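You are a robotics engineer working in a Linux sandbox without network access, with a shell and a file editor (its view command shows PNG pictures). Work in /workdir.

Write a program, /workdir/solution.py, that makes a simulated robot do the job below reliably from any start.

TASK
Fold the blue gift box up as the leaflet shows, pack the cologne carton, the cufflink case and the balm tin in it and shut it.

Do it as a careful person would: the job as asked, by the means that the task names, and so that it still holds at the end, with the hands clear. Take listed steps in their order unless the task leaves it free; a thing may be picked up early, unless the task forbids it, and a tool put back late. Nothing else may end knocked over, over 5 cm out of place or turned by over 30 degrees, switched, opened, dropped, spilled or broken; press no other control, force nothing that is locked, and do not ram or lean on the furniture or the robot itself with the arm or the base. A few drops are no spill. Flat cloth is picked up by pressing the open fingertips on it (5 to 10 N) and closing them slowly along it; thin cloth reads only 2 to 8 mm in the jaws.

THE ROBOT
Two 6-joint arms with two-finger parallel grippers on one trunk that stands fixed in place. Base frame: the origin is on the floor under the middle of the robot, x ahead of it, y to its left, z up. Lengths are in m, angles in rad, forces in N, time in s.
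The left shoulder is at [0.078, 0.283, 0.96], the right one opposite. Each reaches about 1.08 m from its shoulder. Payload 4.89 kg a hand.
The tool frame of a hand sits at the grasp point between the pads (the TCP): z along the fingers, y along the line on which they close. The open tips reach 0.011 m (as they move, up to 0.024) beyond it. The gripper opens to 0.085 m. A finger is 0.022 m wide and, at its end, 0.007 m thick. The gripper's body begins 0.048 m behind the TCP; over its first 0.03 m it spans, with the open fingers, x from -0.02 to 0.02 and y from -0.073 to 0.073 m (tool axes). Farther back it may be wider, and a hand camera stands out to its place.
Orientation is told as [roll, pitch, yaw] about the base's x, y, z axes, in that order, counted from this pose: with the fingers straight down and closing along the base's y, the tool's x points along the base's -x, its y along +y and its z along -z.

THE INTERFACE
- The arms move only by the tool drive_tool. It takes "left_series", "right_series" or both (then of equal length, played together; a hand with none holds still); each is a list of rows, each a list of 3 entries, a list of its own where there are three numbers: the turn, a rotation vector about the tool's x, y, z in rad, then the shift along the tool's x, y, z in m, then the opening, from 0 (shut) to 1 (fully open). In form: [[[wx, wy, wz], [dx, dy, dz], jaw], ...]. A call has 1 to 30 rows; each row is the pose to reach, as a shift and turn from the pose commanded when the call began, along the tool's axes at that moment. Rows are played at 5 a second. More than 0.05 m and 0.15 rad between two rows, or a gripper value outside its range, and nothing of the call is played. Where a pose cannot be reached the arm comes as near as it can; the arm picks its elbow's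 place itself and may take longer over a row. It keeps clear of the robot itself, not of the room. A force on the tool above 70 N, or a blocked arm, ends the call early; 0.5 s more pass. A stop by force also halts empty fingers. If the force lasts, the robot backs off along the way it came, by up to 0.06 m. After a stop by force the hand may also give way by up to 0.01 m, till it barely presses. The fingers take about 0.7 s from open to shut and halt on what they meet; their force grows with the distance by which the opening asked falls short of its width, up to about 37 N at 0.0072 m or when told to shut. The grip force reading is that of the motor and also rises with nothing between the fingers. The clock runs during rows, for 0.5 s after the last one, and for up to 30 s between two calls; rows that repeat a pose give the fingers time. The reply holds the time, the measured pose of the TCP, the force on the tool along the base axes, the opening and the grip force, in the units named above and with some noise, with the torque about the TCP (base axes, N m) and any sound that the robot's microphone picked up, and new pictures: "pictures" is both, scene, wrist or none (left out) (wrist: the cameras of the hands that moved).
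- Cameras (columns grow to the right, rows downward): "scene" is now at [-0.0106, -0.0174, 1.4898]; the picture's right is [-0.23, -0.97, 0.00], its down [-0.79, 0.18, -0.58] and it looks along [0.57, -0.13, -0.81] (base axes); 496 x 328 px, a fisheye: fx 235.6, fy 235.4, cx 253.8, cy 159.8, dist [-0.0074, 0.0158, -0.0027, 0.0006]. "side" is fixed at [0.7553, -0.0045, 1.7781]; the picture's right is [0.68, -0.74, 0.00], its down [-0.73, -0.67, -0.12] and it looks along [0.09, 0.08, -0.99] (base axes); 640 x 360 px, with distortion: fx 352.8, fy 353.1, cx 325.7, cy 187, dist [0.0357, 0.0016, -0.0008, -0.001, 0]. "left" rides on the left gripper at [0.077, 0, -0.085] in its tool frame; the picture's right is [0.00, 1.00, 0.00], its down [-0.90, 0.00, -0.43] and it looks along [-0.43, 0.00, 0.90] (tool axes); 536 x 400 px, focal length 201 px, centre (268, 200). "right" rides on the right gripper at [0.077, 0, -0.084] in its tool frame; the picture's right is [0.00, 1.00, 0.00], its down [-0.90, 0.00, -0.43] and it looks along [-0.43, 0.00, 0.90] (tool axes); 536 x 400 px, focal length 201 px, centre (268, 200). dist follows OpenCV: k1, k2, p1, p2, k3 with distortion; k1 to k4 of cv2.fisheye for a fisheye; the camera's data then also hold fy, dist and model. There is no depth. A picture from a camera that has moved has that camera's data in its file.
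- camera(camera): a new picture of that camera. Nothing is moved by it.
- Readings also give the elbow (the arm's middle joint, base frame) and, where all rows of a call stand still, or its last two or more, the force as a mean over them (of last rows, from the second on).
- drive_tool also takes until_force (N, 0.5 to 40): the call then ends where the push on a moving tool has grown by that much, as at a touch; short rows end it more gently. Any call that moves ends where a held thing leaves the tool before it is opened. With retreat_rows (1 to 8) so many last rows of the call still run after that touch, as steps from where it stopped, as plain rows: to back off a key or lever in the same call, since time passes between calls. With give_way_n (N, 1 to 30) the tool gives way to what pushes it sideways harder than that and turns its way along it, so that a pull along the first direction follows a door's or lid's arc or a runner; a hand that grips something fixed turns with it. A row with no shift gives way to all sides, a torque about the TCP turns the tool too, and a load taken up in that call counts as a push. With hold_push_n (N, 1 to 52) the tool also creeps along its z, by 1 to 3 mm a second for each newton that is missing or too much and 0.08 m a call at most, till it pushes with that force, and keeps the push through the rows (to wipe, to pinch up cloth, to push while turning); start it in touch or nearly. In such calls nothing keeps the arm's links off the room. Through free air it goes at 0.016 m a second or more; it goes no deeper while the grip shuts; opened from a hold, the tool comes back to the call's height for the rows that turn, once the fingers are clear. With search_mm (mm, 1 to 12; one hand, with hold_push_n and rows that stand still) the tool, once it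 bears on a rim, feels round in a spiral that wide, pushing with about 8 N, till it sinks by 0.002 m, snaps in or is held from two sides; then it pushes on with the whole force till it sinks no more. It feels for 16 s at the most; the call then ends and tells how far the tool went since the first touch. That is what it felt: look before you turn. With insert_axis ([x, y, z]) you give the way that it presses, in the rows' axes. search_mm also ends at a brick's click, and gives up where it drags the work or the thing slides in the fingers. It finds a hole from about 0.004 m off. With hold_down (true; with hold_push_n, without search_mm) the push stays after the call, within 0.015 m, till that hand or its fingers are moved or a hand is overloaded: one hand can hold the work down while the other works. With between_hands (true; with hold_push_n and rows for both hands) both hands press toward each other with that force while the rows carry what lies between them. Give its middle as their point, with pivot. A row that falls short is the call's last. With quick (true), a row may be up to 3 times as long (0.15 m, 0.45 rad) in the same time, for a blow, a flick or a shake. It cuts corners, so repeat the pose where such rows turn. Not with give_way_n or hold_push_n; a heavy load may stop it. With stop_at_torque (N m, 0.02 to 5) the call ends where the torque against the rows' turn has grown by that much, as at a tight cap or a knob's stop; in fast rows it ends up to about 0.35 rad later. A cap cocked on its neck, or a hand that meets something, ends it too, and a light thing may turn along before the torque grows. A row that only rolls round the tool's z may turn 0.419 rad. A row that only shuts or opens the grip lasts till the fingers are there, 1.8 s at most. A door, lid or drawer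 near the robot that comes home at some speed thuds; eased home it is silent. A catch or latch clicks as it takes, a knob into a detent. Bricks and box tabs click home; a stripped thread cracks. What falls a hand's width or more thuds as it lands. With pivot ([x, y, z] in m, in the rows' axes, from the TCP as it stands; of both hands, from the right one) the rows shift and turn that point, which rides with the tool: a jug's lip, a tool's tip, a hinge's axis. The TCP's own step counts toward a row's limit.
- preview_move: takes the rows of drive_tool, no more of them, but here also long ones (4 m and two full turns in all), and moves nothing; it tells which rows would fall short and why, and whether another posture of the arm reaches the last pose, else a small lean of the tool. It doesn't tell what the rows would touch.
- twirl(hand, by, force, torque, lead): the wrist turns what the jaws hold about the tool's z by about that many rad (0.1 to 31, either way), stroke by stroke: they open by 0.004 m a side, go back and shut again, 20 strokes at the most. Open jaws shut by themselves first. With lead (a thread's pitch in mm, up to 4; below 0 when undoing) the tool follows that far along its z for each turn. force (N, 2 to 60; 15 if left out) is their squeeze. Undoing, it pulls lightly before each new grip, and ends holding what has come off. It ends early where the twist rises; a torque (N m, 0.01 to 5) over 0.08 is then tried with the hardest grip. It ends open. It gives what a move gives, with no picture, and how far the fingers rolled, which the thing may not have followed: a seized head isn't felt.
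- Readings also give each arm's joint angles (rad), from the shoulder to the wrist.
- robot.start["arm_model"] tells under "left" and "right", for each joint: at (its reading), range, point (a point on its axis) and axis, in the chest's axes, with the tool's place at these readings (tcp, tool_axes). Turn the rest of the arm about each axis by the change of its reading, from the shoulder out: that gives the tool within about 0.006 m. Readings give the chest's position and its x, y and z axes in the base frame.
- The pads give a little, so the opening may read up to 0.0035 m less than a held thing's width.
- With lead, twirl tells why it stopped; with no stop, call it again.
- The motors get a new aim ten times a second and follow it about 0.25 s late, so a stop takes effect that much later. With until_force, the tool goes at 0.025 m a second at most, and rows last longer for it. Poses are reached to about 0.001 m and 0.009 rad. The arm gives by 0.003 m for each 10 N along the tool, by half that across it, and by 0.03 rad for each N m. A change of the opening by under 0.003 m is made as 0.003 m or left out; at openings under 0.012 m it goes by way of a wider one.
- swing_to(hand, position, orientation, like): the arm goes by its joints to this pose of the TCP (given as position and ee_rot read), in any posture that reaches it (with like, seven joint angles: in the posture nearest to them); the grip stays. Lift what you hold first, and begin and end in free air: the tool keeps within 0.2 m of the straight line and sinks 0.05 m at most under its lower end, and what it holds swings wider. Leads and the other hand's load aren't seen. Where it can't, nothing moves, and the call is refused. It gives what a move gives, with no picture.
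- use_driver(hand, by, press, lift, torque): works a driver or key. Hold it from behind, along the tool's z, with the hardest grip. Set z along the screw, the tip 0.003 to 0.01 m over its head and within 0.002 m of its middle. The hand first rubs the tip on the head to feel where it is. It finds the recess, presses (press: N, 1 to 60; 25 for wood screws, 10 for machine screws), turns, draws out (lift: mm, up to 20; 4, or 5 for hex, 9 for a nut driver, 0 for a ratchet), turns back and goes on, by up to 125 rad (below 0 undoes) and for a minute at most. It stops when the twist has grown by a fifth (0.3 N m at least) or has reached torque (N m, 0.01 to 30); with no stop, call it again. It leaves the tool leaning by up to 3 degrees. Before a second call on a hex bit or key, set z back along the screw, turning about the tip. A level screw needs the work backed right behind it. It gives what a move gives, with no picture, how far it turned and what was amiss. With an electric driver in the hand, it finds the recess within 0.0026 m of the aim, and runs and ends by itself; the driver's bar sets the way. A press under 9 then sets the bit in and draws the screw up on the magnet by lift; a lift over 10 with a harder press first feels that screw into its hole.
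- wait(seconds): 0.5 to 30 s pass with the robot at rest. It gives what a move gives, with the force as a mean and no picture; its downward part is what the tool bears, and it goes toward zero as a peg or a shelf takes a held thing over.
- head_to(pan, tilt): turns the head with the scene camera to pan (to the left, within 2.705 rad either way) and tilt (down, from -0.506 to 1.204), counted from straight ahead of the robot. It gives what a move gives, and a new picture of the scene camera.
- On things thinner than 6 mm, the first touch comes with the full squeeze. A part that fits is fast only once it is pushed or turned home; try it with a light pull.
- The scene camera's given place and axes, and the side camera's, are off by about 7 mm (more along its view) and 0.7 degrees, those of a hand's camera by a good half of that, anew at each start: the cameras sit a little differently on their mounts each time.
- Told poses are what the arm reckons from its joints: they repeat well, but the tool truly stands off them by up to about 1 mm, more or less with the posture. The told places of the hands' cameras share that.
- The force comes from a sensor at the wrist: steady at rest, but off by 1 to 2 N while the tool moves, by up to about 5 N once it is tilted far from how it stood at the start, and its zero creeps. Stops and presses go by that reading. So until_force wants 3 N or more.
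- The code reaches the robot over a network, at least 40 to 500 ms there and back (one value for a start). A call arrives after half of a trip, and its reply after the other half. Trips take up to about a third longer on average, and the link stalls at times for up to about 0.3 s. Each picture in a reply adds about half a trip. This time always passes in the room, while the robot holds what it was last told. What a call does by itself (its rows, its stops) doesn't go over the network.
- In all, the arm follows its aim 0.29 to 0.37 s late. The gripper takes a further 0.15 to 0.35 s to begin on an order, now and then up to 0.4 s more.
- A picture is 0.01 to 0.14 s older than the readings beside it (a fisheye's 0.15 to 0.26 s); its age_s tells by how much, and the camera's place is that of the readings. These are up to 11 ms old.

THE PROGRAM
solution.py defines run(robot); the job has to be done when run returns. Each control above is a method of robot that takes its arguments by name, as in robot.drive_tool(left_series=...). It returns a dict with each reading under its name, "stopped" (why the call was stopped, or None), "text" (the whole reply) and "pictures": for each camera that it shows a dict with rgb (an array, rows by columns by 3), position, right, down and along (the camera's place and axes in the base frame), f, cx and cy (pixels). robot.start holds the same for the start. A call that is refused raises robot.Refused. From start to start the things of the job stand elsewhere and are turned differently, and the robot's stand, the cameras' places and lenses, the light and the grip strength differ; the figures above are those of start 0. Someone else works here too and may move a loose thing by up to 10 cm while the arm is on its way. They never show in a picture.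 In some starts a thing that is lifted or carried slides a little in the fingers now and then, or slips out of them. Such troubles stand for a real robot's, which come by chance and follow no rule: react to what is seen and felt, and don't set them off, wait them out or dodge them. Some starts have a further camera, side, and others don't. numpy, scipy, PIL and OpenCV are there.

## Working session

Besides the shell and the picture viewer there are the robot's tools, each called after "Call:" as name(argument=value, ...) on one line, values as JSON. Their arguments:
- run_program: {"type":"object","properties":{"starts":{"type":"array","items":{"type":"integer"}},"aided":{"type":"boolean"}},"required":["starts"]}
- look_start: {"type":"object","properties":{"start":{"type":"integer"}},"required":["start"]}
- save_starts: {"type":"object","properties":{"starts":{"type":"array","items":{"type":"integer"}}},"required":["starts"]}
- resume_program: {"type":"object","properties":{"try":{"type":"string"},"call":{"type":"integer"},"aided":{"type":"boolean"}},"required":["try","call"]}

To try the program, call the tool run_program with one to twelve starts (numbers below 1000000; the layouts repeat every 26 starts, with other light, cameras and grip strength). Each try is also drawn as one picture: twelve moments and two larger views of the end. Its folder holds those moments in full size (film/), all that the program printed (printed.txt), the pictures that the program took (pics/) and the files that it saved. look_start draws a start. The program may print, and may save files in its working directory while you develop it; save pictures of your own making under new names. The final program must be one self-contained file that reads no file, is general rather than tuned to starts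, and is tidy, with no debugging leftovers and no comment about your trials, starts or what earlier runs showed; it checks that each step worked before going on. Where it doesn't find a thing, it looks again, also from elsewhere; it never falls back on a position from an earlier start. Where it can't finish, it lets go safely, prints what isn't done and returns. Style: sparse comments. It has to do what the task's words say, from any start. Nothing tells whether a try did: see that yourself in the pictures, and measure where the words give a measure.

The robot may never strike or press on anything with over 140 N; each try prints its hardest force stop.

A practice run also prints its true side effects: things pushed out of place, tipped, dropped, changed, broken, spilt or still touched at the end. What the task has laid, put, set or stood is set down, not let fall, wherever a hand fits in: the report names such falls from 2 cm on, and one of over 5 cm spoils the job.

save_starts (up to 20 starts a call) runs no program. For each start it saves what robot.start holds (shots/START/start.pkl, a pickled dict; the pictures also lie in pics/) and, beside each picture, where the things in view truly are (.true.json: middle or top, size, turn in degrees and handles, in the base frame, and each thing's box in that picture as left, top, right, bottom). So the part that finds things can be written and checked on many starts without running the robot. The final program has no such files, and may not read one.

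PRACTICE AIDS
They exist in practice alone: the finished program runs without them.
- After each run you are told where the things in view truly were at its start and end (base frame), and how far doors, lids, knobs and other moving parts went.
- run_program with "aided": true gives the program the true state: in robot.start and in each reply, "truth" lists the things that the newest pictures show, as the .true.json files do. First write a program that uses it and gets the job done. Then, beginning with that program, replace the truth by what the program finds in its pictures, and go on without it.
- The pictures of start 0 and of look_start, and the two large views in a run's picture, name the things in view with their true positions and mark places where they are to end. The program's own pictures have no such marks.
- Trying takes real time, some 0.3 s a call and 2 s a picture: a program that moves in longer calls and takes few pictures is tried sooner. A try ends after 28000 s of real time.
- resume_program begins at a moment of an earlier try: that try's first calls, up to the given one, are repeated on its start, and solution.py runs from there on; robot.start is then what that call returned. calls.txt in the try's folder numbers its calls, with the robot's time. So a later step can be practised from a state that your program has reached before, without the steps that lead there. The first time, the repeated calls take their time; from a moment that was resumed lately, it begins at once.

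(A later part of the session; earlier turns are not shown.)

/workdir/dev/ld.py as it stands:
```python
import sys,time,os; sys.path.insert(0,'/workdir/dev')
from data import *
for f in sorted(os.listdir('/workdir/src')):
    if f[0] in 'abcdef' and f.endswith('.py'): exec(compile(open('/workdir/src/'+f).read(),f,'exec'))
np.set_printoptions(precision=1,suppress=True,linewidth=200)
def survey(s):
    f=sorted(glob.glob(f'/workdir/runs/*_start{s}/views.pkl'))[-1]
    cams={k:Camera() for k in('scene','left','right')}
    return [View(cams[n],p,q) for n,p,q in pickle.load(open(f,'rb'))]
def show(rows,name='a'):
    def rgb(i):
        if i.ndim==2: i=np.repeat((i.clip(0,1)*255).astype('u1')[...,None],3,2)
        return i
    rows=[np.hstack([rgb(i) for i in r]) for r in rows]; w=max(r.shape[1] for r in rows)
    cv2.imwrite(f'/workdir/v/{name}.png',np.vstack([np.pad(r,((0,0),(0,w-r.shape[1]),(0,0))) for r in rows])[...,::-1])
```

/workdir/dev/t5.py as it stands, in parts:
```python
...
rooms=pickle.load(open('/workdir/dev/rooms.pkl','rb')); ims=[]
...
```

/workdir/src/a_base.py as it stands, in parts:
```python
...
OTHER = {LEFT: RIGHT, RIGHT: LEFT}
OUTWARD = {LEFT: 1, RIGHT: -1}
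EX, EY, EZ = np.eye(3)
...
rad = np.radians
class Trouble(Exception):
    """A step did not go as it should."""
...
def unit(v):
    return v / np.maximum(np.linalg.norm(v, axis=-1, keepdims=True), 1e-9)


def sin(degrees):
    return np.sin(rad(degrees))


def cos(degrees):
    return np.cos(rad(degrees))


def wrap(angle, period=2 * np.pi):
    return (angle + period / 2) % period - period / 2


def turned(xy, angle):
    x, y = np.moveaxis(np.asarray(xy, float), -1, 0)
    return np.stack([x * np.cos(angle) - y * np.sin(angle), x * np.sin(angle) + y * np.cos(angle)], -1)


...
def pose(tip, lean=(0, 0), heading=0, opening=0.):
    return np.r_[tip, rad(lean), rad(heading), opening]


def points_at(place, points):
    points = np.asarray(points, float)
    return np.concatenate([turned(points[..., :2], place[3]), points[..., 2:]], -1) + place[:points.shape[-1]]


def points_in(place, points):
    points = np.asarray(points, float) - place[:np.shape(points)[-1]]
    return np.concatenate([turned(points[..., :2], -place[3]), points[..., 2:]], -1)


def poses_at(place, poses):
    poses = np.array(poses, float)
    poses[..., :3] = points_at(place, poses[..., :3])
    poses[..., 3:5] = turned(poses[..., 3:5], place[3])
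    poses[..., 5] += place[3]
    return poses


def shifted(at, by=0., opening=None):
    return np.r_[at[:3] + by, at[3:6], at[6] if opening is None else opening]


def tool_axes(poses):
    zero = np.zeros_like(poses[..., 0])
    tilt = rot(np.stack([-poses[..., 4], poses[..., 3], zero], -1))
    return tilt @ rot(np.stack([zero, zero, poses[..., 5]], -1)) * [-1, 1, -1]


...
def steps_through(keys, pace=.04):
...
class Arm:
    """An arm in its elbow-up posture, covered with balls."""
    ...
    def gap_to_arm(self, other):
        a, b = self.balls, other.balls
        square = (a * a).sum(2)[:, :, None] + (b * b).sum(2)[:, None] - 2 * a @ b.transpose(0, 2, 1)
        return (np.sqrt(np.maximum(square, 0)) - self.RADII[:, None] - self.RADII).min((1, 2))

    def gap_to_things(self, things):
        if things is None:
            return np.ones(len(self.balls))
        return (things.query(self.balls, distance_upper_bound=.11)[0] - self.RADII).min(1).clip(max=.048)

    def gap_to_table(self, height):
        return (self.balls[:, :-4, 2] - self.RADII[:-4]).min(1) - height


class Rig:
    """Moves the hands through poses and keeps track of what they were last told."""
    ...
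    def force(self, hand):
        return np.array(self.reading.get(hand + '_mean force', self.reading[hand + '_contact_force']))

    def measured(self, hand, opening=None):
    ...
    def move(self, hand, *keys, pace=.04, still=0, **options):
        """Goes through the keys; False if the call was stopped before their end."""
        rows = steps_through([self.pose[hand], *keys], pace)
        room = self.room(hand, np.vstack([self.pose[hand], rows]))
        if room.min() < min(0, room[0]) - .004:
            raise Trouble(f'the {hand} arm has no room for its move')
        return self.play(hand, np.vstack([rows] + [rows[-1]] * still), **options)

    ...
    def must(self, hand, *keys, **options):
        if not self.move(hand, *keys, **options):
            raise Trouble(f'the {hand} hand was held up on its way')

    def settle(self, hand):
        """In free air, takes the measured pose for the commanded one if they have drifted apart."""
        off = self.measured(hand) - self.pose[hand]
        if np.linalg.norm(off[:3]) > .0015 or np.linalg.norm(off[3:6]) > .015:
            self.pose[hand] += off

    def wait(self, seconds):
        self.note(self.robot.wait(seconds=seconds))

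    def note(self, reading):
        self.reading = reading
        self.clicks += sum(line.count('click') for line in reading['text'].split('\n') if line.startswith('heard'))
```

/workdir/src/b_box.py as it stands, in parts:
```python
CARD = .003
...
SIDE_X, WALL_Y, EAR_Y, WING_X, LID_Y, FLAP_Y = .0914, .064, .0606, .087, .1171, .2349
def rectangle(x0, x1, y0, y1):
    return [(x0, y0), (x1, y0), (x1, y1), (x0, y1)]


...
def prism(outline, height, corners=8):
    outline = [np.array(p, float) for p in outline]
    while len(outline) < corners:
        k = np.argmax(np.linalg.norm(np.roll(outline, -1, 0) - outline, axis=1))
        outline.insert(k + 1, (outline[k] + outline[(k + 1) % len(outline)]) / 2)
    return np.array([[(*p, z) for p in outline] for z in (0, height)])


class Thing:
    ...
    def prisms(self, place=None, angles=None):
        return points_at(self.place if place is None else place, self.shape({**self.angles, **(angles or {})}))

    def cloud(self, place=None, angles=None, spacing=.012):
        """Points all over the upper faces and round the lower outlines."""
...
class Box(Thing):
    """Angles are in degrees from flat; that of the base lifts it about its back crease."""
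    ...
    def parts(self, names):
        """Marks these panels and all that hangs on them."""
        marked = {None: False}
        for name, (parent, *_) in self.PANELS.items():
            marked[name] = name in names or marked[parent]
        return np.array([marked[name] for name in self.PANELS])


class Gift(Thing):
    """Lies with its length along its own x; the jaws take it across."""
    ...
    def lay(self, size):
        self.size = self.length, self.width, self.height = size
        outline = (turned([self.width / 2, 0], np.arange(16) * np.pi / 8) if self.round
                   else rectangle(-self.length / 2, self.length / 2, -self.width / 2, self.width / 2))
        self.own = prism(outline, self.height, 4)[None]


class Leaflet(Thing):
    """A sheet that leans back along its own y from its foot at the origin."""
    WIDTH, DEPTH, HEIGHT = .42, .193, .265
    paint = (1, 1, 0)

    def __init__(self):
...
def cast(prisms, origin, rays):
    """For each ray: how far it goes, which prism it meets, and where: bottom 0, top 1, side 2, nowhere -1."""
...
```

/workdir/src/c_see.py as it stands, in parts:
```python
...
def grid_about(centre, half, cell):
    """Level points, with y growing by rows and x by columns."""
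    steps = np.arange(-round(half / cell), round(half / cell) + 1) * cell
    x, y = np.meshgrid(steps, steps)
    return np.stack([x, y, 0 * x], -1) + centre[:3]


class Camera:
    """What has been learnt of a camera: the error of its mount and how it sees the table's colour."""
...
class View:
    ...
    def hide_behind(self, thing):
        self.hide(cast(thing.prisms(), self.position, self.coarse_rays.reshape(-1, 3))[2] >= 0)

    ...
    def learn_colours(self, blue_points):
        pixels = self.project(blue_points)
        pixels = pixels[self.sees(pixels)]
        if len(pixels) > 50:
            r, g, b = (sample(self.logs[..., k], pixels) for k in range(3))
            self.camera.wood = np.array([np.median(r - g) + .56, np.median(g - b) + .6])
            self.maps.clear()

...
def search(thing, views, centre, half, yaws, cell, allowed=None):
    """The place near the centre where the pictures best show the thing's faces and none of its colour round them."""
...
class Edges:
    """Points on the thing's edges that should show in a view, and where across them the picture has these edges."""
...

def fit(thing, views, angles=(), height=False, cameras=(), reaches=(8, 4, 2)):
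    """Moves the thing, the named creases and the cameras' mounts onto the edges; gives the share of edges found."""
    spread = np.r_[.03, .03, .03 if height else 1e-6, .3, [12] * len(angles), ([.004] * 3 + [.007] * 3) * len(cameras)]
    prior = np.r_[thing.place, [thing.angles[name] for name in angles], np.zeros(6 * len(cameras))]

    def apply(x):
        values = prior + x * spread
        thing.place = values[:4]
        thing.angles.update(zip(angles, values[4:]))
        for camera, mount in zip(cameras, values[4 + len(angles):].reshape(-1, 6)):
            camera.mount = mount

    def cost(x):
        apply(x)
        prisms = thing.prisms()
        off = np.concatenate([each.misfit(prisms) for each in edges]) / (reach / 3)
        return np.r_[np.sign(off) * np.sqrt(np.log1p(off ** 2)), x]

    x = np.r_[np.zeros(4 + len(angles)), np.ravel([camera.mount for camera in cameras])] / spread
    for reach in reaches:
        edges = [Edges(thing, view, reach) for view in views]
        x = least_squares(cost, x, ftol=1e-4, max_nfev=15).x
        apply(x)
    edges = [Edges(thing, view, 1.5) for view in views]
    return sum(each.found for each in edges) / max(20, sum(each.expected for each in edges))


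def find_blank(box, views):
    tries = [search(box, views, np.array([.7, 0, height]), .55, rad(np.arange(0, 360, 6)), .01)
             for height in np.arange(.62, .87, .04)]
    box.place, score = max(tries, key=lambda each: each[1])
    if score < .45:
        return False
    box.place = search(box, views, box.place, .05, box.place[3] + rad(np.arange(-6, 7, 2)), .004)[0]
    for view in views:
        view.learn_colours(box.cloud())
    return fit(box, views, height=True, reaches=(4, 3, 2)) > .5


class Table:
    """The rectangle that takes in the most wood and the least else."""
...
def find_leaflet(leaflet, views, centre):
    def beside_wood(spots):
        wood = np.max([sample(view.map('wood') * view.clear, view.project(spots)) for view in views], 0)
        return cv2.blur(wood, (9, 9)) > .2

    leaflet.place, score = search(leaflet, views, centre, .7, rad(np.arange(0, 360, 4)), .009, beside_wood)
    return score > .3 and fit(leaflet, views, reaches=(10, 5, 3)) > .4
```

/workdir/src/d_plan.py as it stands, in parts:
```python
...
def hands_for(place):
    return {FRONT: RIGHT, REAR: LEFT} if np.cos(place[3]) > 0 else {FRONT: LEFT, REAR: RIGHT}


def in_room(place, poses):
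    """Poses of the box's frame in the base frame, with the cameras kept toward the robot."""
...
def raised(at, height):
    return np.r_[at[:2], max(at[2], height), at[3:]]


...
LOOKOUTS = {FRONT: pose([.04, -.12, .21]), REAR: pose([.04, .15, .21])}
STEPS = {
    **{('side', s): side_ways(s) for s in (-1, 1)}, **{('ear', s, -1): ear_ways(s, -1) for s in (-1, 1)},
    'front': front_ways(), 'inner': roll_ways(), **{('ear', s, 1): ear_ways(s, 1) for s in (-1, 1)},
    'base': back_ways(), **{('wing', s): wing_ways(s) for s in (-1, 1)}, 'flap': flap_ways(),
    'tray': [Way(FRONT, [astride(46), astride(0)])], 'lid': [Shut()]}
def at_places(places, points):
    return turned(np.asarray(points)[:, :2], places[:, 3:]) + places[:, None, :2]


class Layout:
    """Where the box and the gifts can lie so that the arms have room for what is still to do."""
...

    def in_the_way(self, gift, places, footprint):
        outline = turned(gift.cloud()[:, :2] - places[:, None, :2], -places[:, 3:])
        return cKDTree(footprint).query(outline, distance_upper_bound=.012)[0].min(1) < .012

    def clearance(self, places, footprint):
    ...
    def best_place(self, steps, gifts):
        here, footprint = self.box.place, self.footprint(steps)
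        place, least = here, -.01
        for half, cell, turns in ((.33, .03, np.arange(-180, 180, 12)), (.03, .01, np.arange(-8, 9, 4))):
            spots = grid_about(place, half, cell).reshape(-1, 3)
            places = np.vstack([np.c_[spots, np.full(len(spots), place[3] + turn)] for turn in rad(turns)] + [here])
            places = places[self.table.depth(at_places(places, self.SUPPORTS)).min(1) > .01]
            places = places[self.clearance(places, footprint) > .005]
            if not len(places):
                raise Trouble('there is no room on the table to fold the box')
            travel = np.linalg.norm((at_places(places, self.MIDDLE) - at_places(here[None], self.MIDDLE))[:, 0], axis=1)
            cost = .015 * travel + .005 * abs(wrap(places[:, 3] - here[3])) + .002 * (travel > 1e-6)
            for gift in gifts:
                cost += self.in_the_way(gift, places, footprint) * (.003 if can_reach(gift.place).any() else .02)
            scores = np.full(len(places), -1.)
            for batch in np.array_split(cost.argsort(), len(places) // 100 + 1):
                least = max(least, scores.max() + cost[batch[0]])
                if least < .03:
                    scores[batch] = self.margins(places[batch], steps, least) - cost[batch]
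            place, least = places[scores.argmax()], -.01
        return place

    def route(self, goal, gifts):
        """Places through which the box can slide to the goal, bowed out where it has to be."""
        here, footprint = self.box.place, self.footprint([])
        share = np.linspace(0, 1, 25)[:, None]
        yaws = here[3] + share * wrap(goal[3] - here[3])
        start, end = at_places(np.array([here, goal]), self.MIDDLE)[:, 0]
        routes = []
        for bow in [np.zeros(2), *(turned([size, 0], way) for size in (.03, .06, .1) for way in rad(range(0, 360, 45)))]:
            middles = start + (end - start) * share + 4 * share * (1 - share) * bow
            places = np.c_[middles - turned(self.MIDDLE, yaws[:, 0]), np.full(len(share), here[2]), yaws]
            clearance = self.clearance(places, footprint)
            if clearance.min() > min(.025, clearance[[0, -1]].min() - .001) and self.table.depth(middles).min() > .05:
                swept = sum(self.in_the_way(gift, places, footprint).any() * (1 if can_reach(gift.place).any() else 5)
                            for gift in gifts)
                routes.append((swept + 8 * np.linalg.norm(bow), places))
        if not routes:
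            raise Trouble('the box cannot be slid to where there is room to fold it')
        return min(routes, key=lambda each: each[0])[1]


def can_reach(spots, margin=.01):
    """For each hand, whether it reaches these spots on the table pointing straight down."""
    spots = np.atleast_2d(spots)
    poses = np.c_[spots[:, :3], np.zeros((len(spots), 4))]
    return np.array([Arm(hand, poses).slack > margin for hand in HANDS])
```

View /workdir/v/a.png

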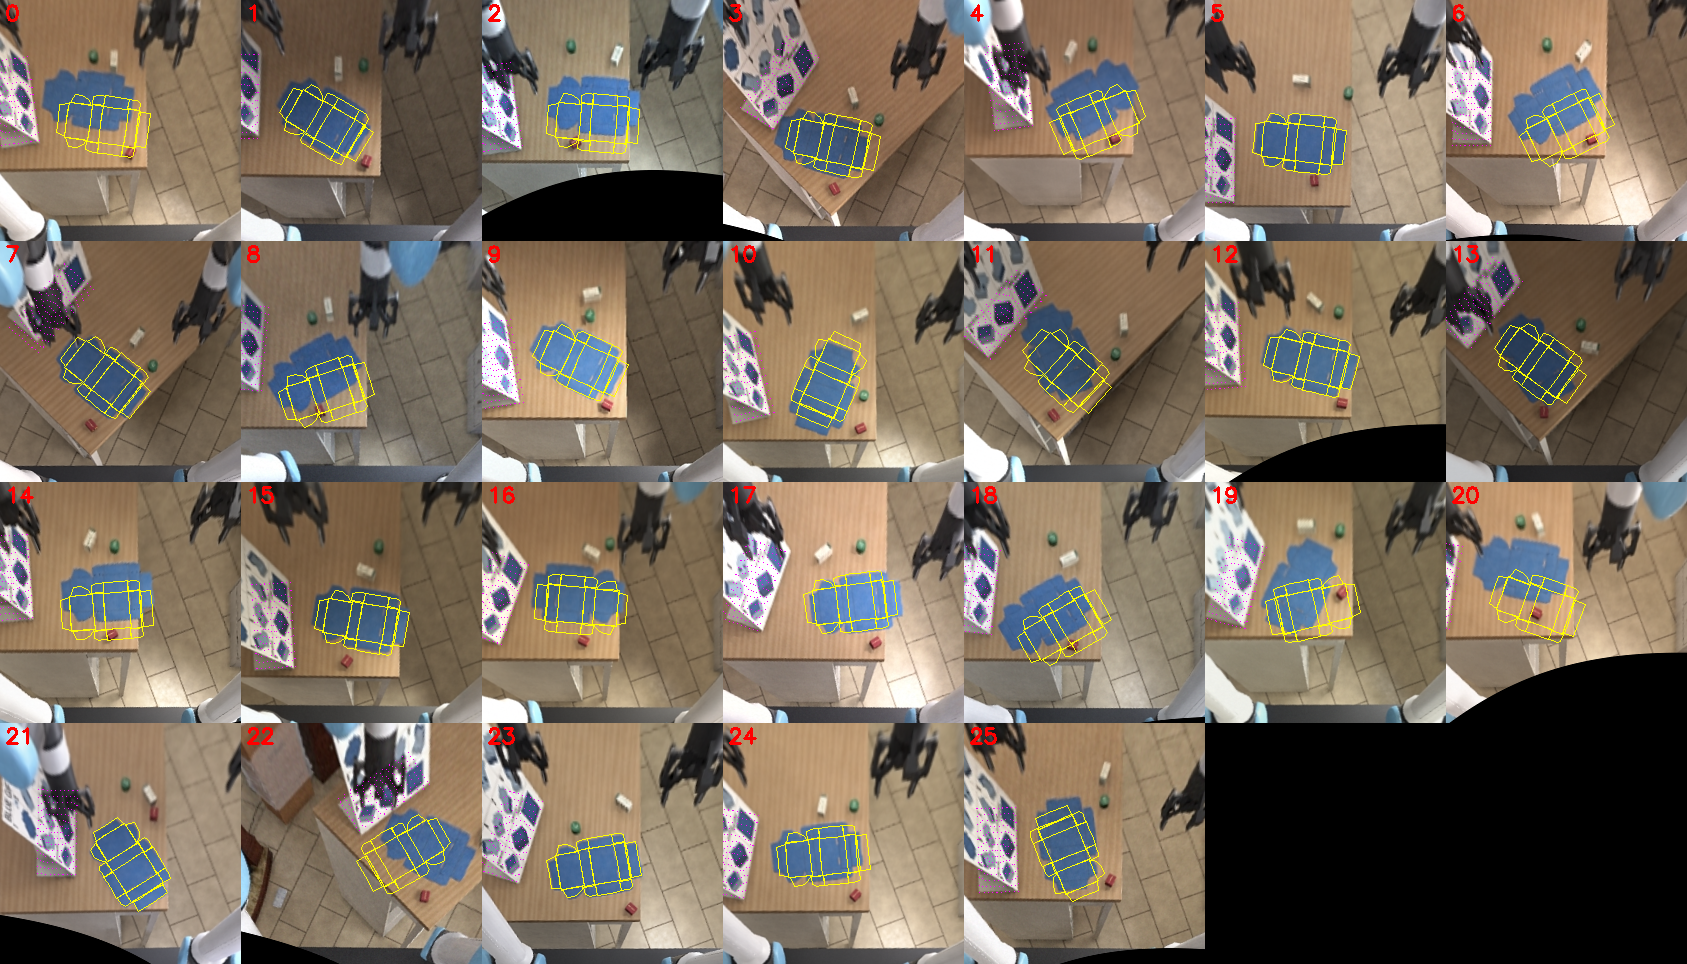

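```bash
cd /workdir
python3 - <<'E'
s=open('/workdir/src/d_plan.py').read()
s=s.replace('''    def in_the_way(self, gift, places, footprint):
        outline = turned(gift.cloud()[:, :2] - places[:, None, :2], -places[:, 3:])
        return cKDTree(footprint).query(outline, distance_upper_bound=.012)[0].min(1) < .012
''','''    def gaps(self, gift, places, footprint):
        outline = turned(gift.cloud()[:, :2] - places[:, None, :2], -places[:, 3:])
        return cKDTree(footprint).query(outline, distance_upper_bound=.02)[0].min(1).clip(max=.02)

    def swept(self, gift, route):
        gaps = self.gaps(gift, route, self.footprint([]))
        return gaps.min() < min(.012, max(.007, gaps[0] - .002))
''')
s=s.replace("cost += self.in_the_way(gift, places, footprint) * (.003","cost += (self.gaps(gift, places, footprint) < .012) * (.003")
s=s.replace("""                swept = sum(self.in_the_way(gift, places, footprint).any() * (1 if can_reach(gift.place).any() else 5)
                            for gift in gifts)
""","""                swept = sum(self.swept(gift, places) * (1 if can_reach(gift.place).any() else 5) for gift in gifts)
""")
s=s.replace('''

def can_reach(''','''
    def free_spots(self, gift, taken):
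        """Spots in easy reach where the gift can wait clear of the taken points, the nearest first."""
        spots = grid_about(np.r_[gift.place[:2], self.box.place[2]], .45, .015).reshape(-1, 3)
        size = np.hypot(gift.length, 0 if gift.round else gift.width) / 2
        depth = self.table.depth(spots)
        gap = np.minimum(cKDTree(taken).query(spots[:, :2])[0], self.leaflet.query(spots[:, :2])[0] - .05) - size
        cost = np.linalg.norm(spots - gift.place[:3], axis=1) - 3 * gap.clip(max=.04) - 3 * depth.clip(max=.08)
        fine = (depth > size + .015) & (gap > .016) & can_reach(spots, .015).any(0)
        return spots[fine][cost[fine].argsort()]


def can_reach(''')
open('/workdir/src/d_plan.py','w').write(s)
s=open('/workdir/src/a_base.py').read()
s=s.replace('''    def settle(self, hand):''','''    def feel(self, hand, way, force, limit, free=None):
        """Creeps that way till the hand pushes with about that force; gives the push that it came to."""
        free = self.force(hand) if free is None else free
        while True:
            push = (free - self.force(hand)) @ way
            if push > .8 * force or limit < 1e-4:
                return push
            step = min(limit, max(.001, (force - max(push, 0)) * .0003))
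            self.must(hand, shifted(self.pose[hand], way * step), still=2)
            limit -= step

    def settle(self, hand):''')
open('/workdir/src/a_base.py','w').write(s)
E
cat > src/e_job.py <<'E'


class Worker:
    """Knows the table and what is on it, looks at it and gets the hands about."""
    MOVING = [name for name in Box.PANELS if name not in ('base', 'top', 'inner')]

    def __init__(self, robot):
        self.robot, self.rig = robot, Rig(robot)
        self.cameras = {name: Camera() for name in ('scene', *HANDS)}
        self.box, self.leaflet = Box(), Leaflet()
        self.gifts = [Gift('cologne carton', 'cream', (.088, .032, .023), paint=(0, 1, 0)),
                      Gift('balm tin', 'green', (.049, .049, .02), round_=True),
                      Gift('cufflink case', 'red', (.05, .04, .022))]
        self.table = self.layout = None

    @property
    def level(self):
        return self.box.place[2]

    def here(self, poses):
        return in_room(self.box.place, poses)

    def view(self, camera):
        view = View(self.cameras[camera], self.robot.camera(camera=camera)['pictures'][camera], self.rig.pose)
        if self.layout:
            view.hide_behind(self.leaflet)
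        return view

    def head_view(self, pan, tilt=.82):
        self.rig.note(self.robot.head_to(pan=float(pan), tilt=tilt))
        return self.view('scene')

    def clutter(self, without=None):
        return np.vstack([thing.cloud() for thing in (self.box, *self.gifts)
                          if thing is not without and thing.place is not None])

    def aside(self, hand):
        return pose([.38, .58 * OUTWARD[hand], self.level + .36])

    def way_to(self, hand, target, least):
        here, clutter = self.rig.pose[hand], cKDTree(self.clutter())
        for height in self.level + np.arange(least, .42, .03):
            start, end = raised(here, height), raised(target, height)
            middle = (start + end) / 2
            for shift in (0, EY * OUTWARD[hand] * .12, -EX * .12):
                across = steps_through([start, shifted(middle, shift), end])
                rows = np.vstack([here, steps_through([here, start]), across, steps_through([end, target])])
                room = self.rig.room(hand, rows)
                if (room.min() > min(.008, room[0] - .002, room[-1] - .002) and room[-1] > -.003
                        and Arm(hand, across).gap_to_things(clutter).min() > .015):
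                    return start, shifted(middle, shift), end
        return None

    def travel(self, hand, target, least=.06):
        """Up, across and down; the other hand makes way if it has to."""
        self.rig.settle(hand)
        way = self.way_to(hand, target, least)
        if way is None and not np.allclose(self.rig.pose[OTHER[hand]], self.aside(OTHER[hand]), atol=.02):
            way_aside = self.way_to(OTHER[hand], self.aside(OTHER[hand]), .06)
            if way_aside:
                self.rig.must(OTHER[hand], way_aside[0], *way_aside)
            way = self.way_to(hand, target, least)
        if way is None:
            raise Trouble(f'the {hand} arm finds no free way')
        start, middle, end = way
        near = shifted(target, EZ * min(.02, end[2] - target[2]))
        self.rig.must(hand, start, start, middle, end, end, near, (near + target) / 2, target)

    def both_to(self, targets):
        """First the hand that the other one hinders less."""
        order = sorted(targets, key=lambda hand: self.way_to(hand, targets[hand], .06) is None)
        for hand in order + order:
            if not np.allclose(self.rig.pose[hand], targets[hand], atol=.003):
                self.travel(hand, targets[hand])
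        if not all(np.allclose(self.rig.pose[hand], targets[hand], atol=.003) for hand in order):
            raise Trouble("the arms are in each other's way")

    def viewpoint(self, hand, spot, distance, heading=0, floor=0., opening=0.):
        """A pose from which this hand's camera has the spot in view, leaning no more than it must."""
        toward = unit(np.array([.06, .42 * OUTWARD[hand]]) - spot[:2])
        for lean in range(0, 55, 5):
            at = pose(spot[:3], toward * lean, heading, opening)
            axes = tool_axes(at)
            at[:3] -= axes[:, 2] * (distance - .109) + axes[:, 0] * (.077 - .15 * distance)
            at = raised(at, self.level + floor)
            arm = Arm(hand, at)
            if arm.slack[0] > .015 and arm.gap_to_things(self.rig.obstacles)[0] > .025 and (
                    arm.gap_to_things(cKDTree(self.clutter()))[0] > .02 and arm.gap_to_table(self.level)[0] > .03):
                return at
        return None

    def overview(self, back=0.):
        """Pictures of the whole work place from high up, two by each hand."""
        views = []
        middle = points_at(self.box.place, [0, .05, 0])
        for hand in HANDS:
            s = OUTWARD[hand]
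            for heading, off in ((0, [-.03, .07 * s, 0]), (-90 * s, [.04, .03 * s, 0])):
                at = self.viewpoint(hand, middle + off - EX * back, .42 + back, heading, floor=.31)
                if at is not None:
                    self.travel(hand, at, .31)
                    views.append(self.view(hand))
            self.travel(hand, self.aside(hand), .31)
        return views

    def survey(self):
        rig, box = self.rig, self.box
        seen = find_blank(box, [View(self.cameras['scene'], self.robot.start['pictures']['scene'], rig.pose)])
        for hand in HANDS:
            rig.must(hand, raised(rig.pose[hand], self.level + .36))
        for hand in HANDS:
            self.travel(hand, self.aside(hand), .36)
        for pan in [np.arctan2(box.place[1] + .08, box.place[0])] * seen + [0, .6, -.6]:
            head = self.head_view(pan)
            if find_blank(box, [head]):
                break
        else:
            raise Trouble('the flat box is not to be seen')
        views = [head]
        for back in (0, .08):
            views += self.overview(back)
            wrist = views[1:]
            for view in wrist:
                view.learn_colours(box.cloud())
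            box.place = search(box, wrist[-4:], box.place, .14, box.place[3] + rad(np.arange(-40, 41, 2)), .006)[0]
            for view in wrist:
                view.learn_colours(box.cloud())
            fit(box, wrist, height=True, reaches=(14, 8))
            if (fit(box, wrist, height=True, cameras=[self.cameras[hand] for hand in HANDS]) > .8
                    and find_leaflet(self.leaflet, views, box.place)):
                break
        else:
            raise Trouble('the flat box and its leaflet cannot be made out')
        for view in views:
            view.hide_behind(self.leaflet)
        self.table = Table(views, box)
        self.layout = Layout(self.table, self.leaflet, box)
        rig.obstacles = self.layout.obstacles
        for gift in self.gifts:
            self.locate(gift, views, box.place, .6)
        self.feel_level()
        if fit(box, wrist, cameras=[self.cameras[hand] for hand in HANDS], reaches=(4, 2)) < .8:
            raise Trouble('the table is not where the pictures showed it')
        fit(box, [head], cameras=[self.cameras['scene']], reaches=(5, 2), still=True)
        for gift in self.gifts:
            if not self.locate(gift, views, box.place, .6):
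                self.look_at(gift)

    def feel_level(self):
        """Touches the flat box to learn the height of the table."""
        rig = self.rig
        spots = [pose(points_at(self.box.place, [x, y, .022])) for x in (0, -.06, .06) for y in (0, .09, .18)]
        hand, at = max(itertools.product(HANDS, spots), key=lambda each: min(
            .03, self.own_room(*each), self.table.depth(each[1][:3]) - .02))
        self.travel(hand, at)
        if rig.move(hand, shifted(at, -EZ * .04), pace=.003, until_force=4):
            raise Trouble('there is no table under the box')
        rig.must(hand, shifted(rig.pose[hand], EZ * .002), still=2)
        rig.feel(hand, -EZ, 4, .008)
        self.box.place[2] = rig.measured(hand)[2] - CARD
        rig.must(hand, at)

    def own_room(self, hand, poses):
        arm = Arm(hand, poses)
        return min(arm.slack.min() + .01, arm.gap_to_things(self.rig.obstacles).min())

    def locate(self, gift, views, centre, half):
        """Takes the gift's place from these pictures if they show it well."""
        before, size = gift.place, gift.size
        yaws = rad(np.arange(0, 1 if gift.round else 180, 10))
        place = np.r_[centre[:2], self.level, 0]
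        for reach, cell in ((half, .005), (.025, .003)):
            place, score = search(gift, views, place, reach, yaws, cell, lambda spots: self.table.depth(spots) > -.01)
        tries = []
        if score > .35:
            drop = cast(self.box.prisms(), place[:3] + EZ * .01, -EZ[None])[0][0]
            place[2] += CARD * (drop < .01)
            for lay, turn in gift.lays():
                gift.lay(lay)
                gift.place = place + [0, 0, 0, turn]
                quality = fit(gift, views, reaches=(7, 4, 2))
                tries.append((quality - .1 * (lay != size), lay, gift.place))
        quality, lay, place = max(tries, key=lambda each: each[0], default=(0, size, before))
        gift.lay(lay if quality > .5 else size)
        gift.place = place if quality > .5 else before
        return quality > .5

    def look_at(self, gift, hands=HANDS):
        """Finds the gift from close by, or failing that from farther off and then from close by."""
        for distance, half in ((.2, .12), (.33, .3), (None, .7), (.2, .12), (.24, .15)):
            if distance is None or gift.place is None:
                views = self.overview() + [self.head_view(np.arctan2(self.box.place[1], self.box.place[0]))]
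                self.locate(gift, views, self.box.place, .7)
                continue
            options = [(hand, self.viewpoint(hand, gift.place, distance + more)) for more in (0, .05, .1)
                       for hand in hands]
            options = [(hand, at) for hand, at in options if at is not None]
            if options:
                hand, at = min(options, key=lambda each: each[1][2] + .2 * np.hypot(*each[1][3:5])
                               + .05 * np.linalg.norm(each[1][:3] - self.rig.pose[each[0]][:3]))
                self.travel(hand, at)
                expected = gift.place
                if self.locate(gift, [self.view(hand)], expected, half) and distance < .3 and (
                        np.linalg.norm(gift.place[:2] - expected[:2]) < .04):
                    return
        raise Trouble(f'the {gift.name} is not to be found')

    def look_at_box(self, *panels):
        """Measures the box's place and its creases; those named may stand at any angle."""
        box = self.box
        for rise in (0, .07, .13):
            hands = hands_for(box.place)
            targets = {hands[role]: self.here(shifted(at, EZ * rise)) for role, at in LOOKOUTS.items()}
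            if min(self.own_room(*each) for each in targets.items()) > .005:
                self.both_to(targets)
                views = [self.view(hand) for hand in HANDS]
            else:
                views = self.overview(rise / 2)
            before = box.place.copy(), dict(box.angles)
            for half, turns in ((0, 0), (.15, 40), (.3, 180)):
                box.place, box.angles = before[0].copy(), dict(before[1])
                for _ in range(2 * (half > 0)):
                    box.place = search(box, views, box.place, half, box.place[3] + rad(np.arange(-turns, turns, 4)), .006)[0]
                fit(box, views, reaches=(10, 4))
                for panel in panels:
                    scan(box, views, panel)
                if fit(box, views, self.loose(panels), reaches=(5, 3, 2)) > .62:
                    for gift in self.gifts:
                        if gift.place is not None and not self.holds(gift):
                            self.locate(gift, views, gift.place, .13)
                    return
            box.place, box.angles = before
        raise Trouble('the box cannot be made out')

    def loose(self, panels):
        return [name for name, angle in self.box.angles.items() if angle > 3 or name in panels]

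    def holds(self, gift):
        x, y, _ = points_in(self.box.place, gift.place[:3])
        return abs(x) < SIDE_X and abs(y) < WALL_Y and self.box.angles['inner'] > 45
E
python3 - <<'E'
s=open('/workdir/src/c_see.py').read()
s=s.replace("cameras=(), reaches=(8, 4, 2)):","cameras=(), reaches=(8, 4, 2), still=False):")
s=s.replace("""    prior = np.r_[thing.place""","""    spread[:4] *= 1e-5 if still else 1
    prior = np.r_[thing.place""")
s=s.replace('''

def find_blank(''','''

def scan(box, views, panel):
    """Sets the crease to the angle at which most of the panel's edges are found."""
    def support(angle):
        edges = [Edges(box, view, 2.5, {panel: angle}, box.parts([panel])) for view in views]
        return sum(1.6 * each.found - .6 * each.expected for each in edges) - .03 * abs(angle - box.angles[panel])

    box.angles[panel] = max(np.arange(0., 126, 4), key=support)


def find_blank(''')
open('/workdir/src/c_see.py','w').write(s)
s=open('/workdir/src/b_box.py').read()
s=s.replace('''        self.own = prism(outline, self.height, 4)[None]
''','''        self.own = prism(outline, self.height, 4)[None]

    def lays(self):
        """The sizes and turns that it may be mistaken for: it can also lie on its narrow side."""
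        if self.round:
            return [(self.size, 0)]
        return [(self.size, 0), (self.size, np.pi / 2), ((self.length, self.height, self.width), 0)]
''')
open('/workdir/src/b_box.py','w').write(s)
E
cat > src/f_do.py <<'E'


class Mover(Worker):
    """Carries the gifts and slides things over the table."""
    GRIP_HEIGHT, SQUEEZE = .006, .002

    def grips(self, gift, hands=HANDS):
        """The hands and poses that have room to take the gift from above, the best first."""
        clutter, found = cKDTree(self.clutter(gift)), []
        turns = np.arange(0, 360, 30 if gift.round else 180)
        for hand, turn, spare in itertools.product(hands, rad(turns), (.022, .008)):
            heading = wrap(gift.place[3] + turn)
            at = pose(gift.place[:3] + EZ * self.GRIP_HEIGHT, heading=np.degrees(heading), opening=gift.width + spare)
            path = [shifted(at, EZ * up) for up in (0, .02, .05, .08)]
            room = self.own_room(hand, path)
            gap = Arm(hand, path).gap_to_things(clutter).min()
            if room > .012 and gap > -.003:
                found.append((min(room, .04) + min(gap, .01) + spare - .005 * abs(heading), hand, at))
        return [each[1:] for each in sorted(found, key=lambda each: -each[0])]

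    def drag(self, hand, path, force):
        """Presses on what lies under the first pose and draws it along the others."""
        rig = self.rig
        self.travel(hand, shifted(path[0], EZ * .004))
        rig.must(hand, rig.pose[hand], still=1)
        if rig.feel(hand, -EZ, force, .008 + force * .0005) > force / 2:
            rig.move(hand, *(shifted(at, EZ * (rig.pose[hand][2] - path[0][2])) for at in path[1:]), still=1)
        rig.must(hand, shifted(rig.measured(hand), EZ * .03), pace=.015)

    def drag_gift(self, gift, taken):
        """Draws the gift to a free spot in easy reach, with the hand leaning as far as the reach needs."""
        others = cKDTree(self.clutter(gift)[:, :2])
        outline = gift.cloud()[:, :2]
        gap = min(.012, others.query(outline)[0].min() - .001)
        for spot in self.layout.free_spots(gift, taken)[:400]:
            shifts = np.linspace(0, spot - gift.place[:3], 16) * [1, 1, 0]
            if others.query(outline + shifts[:, None, :2])[0].min() < gap or np.linalg.norm(shifts[-1]) < .02:
                continue
            for lean, hand, side in itertools.product((0, 20, 35, 45, 55), HANDS, (1, -1)):
                toward = unit(np.array([.06, .42 * OUTWARD[hand]]) - gift.place[:2])
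                tip = gift.place[:3] + np.r_[-toward * .007 * cos(lean) * (lean > 0), gift.height + .007 * sin(lean)]
                at = pose(tip, toward * lean, np.degrees(wrap(np.arctan2(toward[1], toward[0]) + side * np.pi / 2)))
                path = np.array([shifted(at, shift) for shift in shifts])
                if self.own_room(hand, path) > .01 and Arm(hand, path).gap_to_things(
                        cKDTree(self.clutter(gift))).min() > .008:
                    self.drag(hand, path, 7)
                    gift.place = np.r_[spot, gift.place[3]]
                    return
        raise Trouble(f'the {gift.name} cannot be brought within reach')

    def carry(self, gift, hand, grip, goal):
        """Takes the gift and sets it down with the hand at the goal; False if it is lost or meets something."""
        rig = self.rig
        held = gift.width - self.SQUEEZE
        way = self.low_way(gift, hand, shifted(grip, opening=held), shifted(goal, opening=held))
        self.travel(hand, shifted(grip, EZ * (gift.height + .004)))
        if not rig.move(hand, grip, pace=.005, until_force=5):
            rig.must(hand, shifted(rig.pose[hand], EZ * .04))
            return False
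        rig.move(hand, shifted(grip, opening=gift.width + .006), shifted(grip, opening=held), still=4)
        arrived = rig.move(hand, *way, pace=.025, still=1)
        arrived &= self.set_down(gift, hand, goal[2])
        gift.place = np.r_[rig.pose[hand][:2], goal[2] - self.GRIP_HEIGHT, rig.pose[hand][5]]
        return arrived

    def set_down(self, gift, hand, height):
        rig = self.rig
        low = np.r_[rig.pose[hand][:2], height - .003, rig.pose[hand][3:]]
        rig.move(hand, low, pace=.005, until_force=4)
        resting = abs(rig.measured(hand)[2] - height) < .012
        rig.move(hand, shifted(rig.pose[hand], opening=gift.width + .007), still=3)
        rig.must(hand, raised(shifted(rig.pose[hand], EZ * .03), self.level + .07), pace=.015)
        return resting

    def low_way(self, gift, hand, grip, goal):
        """A way for the full hand that is no higher than what lies under it makes necessary."""
        clutter = self.clutter(gift)
        things, plan = cKDTree(clutter), cKDTree(clutter[:, :2])
        size = np.hypot(gift.length, gift.width) / 2 + .02
        ways = []
        for bow in [np.zeros(2), *(turned([far, 0], way) for far in (.08, .16) for way in rad(range(0, 360, 45)))]:
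            share = np.linspace(0, 1, 24)[:, None]
            path = grip + (goal - grip) * share
            path[:, :2] += 4 * share * (1 - share) * bow
            tops = [clutter[near, 2].max(initial=self.level) for near in plan.query_ball_point(path[:, :2], size)]
            path[:, 2] = np.array(tops) + self.GRIP_HEIGHT + .016
            for _ in range(12):
                path[Arm(hand, path).gap_to_things(things) < .006, 2] += .01
            path[:, 2] = np.max([path[:, 2], np.r_[path[1:, 2], 0], np.r_[0, path[:-1, 2]]], 0)
            if self.own_room(hand, path) > .008 and self.table.depth(path[:, :2]).min() > min(
                    .04, self.table.depth(path[[0, -1], :2]).min() - .002):
                ways.append((path[:, 2].max() + path[:, 2].mean() + .1 * np.linalg.norm(bow), path))
        if not ways:
            raise Trouble(f'there is no free way for the {gift.name}')
        path = min(ways, key=lambda each: each[0])[1]
        if Arm(hand, np.vstack([path, grip, goal])).gap_to_arm(Arm(OTHER[hand], self.rig.pose[OTHER[hand]])).min() < .02:
            self.travel(OTHER[hand], self.aside(OTHER[hand]))
        return [*path, path[-1], shifted(goal, EZ * .015)]

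    def park(self, gift, covered):
        """Puts the gift where the box and the fingers will not come."""
        self.look_at(gift)
        taken = np.vstack([covered, *(other.cloud()[:, :2] + off for other in self.gifts if other is not gift
                                      for off in rectangle(-.015, .015, -.015, .015))])
        for spot in self.layout.free_spots(gift, taken)[:300]:
            for hand, grip in self.grips(gift):
                goal = np.r_[spot + EZ * self.GRIP_HEIGHT, grip[3:]]
                if self.own_room(hand, goal) > .025:
                    self.carry(gift, hand, grip, goal)
                    return self.look_at(gift)
            if not self.grips(gift):
                break
        self.drag_gift(gift, taken)
        self.look_at(gift)

    def slide_box(self, route):
        """Slides the box along as much of the route as one press of the open fingertips can."""
        box, options = self.box, []
        spots = [(x, 0, 0) for x in (-.118, .118) if box.angles['side', np.sign(x)] < 3]
        spots += [(0, 0, 90), (0, .18, 90)][:1 + (box.angles['back'] < 3 or box.angles['base'] > 3)]
        for (x, y, heading), flip, hand in itertools.product(spots, (0, 180), HANDS):
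            at = pose([x, y, CARD], heading=heading + flip, opening=.07)
            path = np.array([poses_at(place, at) for place in route])
            path[:, 5] += wrap(path[len(path) // 2, 5]) - path[len(path) // 2, 5]
            arm = Arm(hand, path)
            tips = path[:, None, :2] + turned([[0, .045], [0, -.045]], path[:, 5:6])
            fine = (arm.slack > .005) & (arm.gap_to_things(self.rig.obstacles) > .015) & (self.table.depth(tips).min(1) > .01)
            count = np.r_[fine, False].argmin()
            options.append((count - 8 * (x == 0) - abs(path[:, 5]).max() + 10 * min(arm.slack.min(), .1), hand, path[:count]))
        _, hand, path = max(options, key=lambda each: each[0] - 99 * (len(each[2]) < 2))
        if len(path) < 2:
            raise Trouble('neither hand can slide the box')
        if Arm(hand, path).gap_to_arm(Arm(OTHER[hand], self.rig.pose[OTHER[hand]])).min() < .02:
            self.travel(OTHER[hand], self.aside(OTHER[hand]))
        self.drag(hand, path, 14)
        box.place = route[len(path) - 1].copy()
        self.look_at_box()

    def make_room(self, steps, wanted):
        """Sees to it that the arms have room for these steps and that no gift lies in their way."""
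        box, layout = self.box, self.layout
        loose = [gift for gift in self.gifts if not self.holds(gift)]
        goal = None
        for _ in range(12):
            margin = layout.margins(box.place[None], steps)[0]
            if margin < wanted and goal is None:
                goal = layout.best_place(steps, loose)
                wanted = min(wanted, layout.margins(goal[None], steps)[0] - .006)
            route = layout.route(goal, loose) if margin < wanted else box.place[None]
            footprint = layout.footprint(steps)
            blocking = [gift for gift in loose
                        if layout.gaps(gift, route[-1:], footprint)[0] < .008 or layout.swept(gift, route)]
            if blocking:
                self.park(blocking[0], np.vstack([*at_places(route, layout.footprint([])),
                                                  *at_places(route[-1:], footprint)]))
            elif margin < wanted:
                self.slide_box(route)
            else:
                return
        raise Trouble('no room could be made for folding')


class Job(Mover):
    """Folds, packs and shuts the box."""

    def best_way(self, name):
        margins = [min(.03, way.margins(self.box.place[None], self.layout.obstacles)[0]) for way in STEPS[name]]
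        way = STEPS[name][int(np.argmax(np.array(margins) - .004 * np.arange(len(margins))))]
        hands = hands_for(self.box.place)
        return way, hands[way.worker], hands[way.helper]

    def take_stand(self, way, worker, helper, start):
        self.both_to({helper: self.here(shifted(way.holder, EZ * .008)), worker: self.here(start)})

    def pin(self, hand, at, force):
        rig = self.rig
        free = rig.force(hand)
        rig.must(hand, self.here(shifted(at, -EZ * force * .0003)), pace=.004, still=1)
        if rig.feel(hand, -EZ, force, .006 + force * .0002, free) < force / 2:
            raise Trouble('the box is not under the hand that is to hold it')

    def unpin(self, hand, at):
        self.rig.must(hand, self.here(shifted(at, EZ * .02)), pace=.01)

    def lift_edge(self, way, hand, floor, preload):
        """Raises the flat panel by friction on its edge, far enough for the fingers to get under it."""
        rig = self.rig
        inward = np.r_[turned(way.inward[:2], self.box.place[3]), 0]
        rig.must(hand, self.here(shifted(way.start, floor + way.inward * .006)), still=1)
        free = rig.force(hand) * 0 + self.free
        if rig.feel(hand, inward, preload, .014, free) < preload / 2:
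            return False
        start = rig.pose[hand]
        for angles in np.split(np.r_[0, .045, .11, np.linspace(.18, 1, 10)] * way.lift, [4, 7, 10]):
            rig.must(hand, *(shifted(start, way.length * (inward * (1 - cos(a)) + EZ * sin(a))) for a in angles), still=1)
            radial = inward * cos(angles[-1]) - EZ * sin(angles[-1])
            push = (free - rig.force(hand)) @ radial
            start = shifted(start, radial * np.clip((preload - push) * .0003, -.002, .002))
        rig.must(hand, shifted(rig.pose[hand], -inward * way.length * .45), pace=.01)
        return True

    def fold(self, name, top, attempt):
        rig = self.rig
        way, worker, helper = self.best_way(name)
        angle = self.box.angles[way.panel]
        flat = angle < 14
        self.take_stand(way, worker, helper,
                        shifted(way.start, EZ * .004) if flat else shifted(way.under(angle - 5), -way.inward * .012))
        floor = np.zeros(3)
        if flat:
            self.free = rig.force(worker)
            touched = rig.feel(worker, -EZ, 3, .006) > 1.5
            floor = EZ * (np.clip(rig.measured(worker)[2] - self.level, -.0015, .0015) * touched + .0003)
            rig.must(worker, self.here(shifted(way.start, floor)))
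        self.pin(helper, way.holder, 30 if flat else 18)
        if not flat or self.lift_edge(way, worker, floor, way.push + 2 * attempt):
            if flat:
                rig.must(helper, shifted(rig.pose[helper], EZ * .005))
                rig.must(worker, self.here(shifted(way.start, floor + EZ * .001)))
            under = [way.under(a) for a in np.arange(max(15, angle - 5), 71, 5)]
            beyond = [way.beyond(a) for a in np.linspace(max(78, angle - 5), top, 9)]
            rig.must(worker, *self.here(under + beyond), pace=.008, still=1)
            if name != 'front':
                rig.wait(15)
            back = [way.beyond(a) for a in np.linspace(top, .45 * top, 7)]
            rig.must(worker, *self.here(back + [shifted(back[-1], -way.inward * .02)]), pace=.015)
        rig.must(worker, self.here(raised(points_pose(self, worker), way.hover)))
        self.unpin(helper, way.holder)
        self.box.angles[way.panel] = .55 * top
        if name == 'base':
            self.box.angles['back'] = self.box.angles['base']
        self.look_at_box(way.panel)
E
```

```text
(no output)
```

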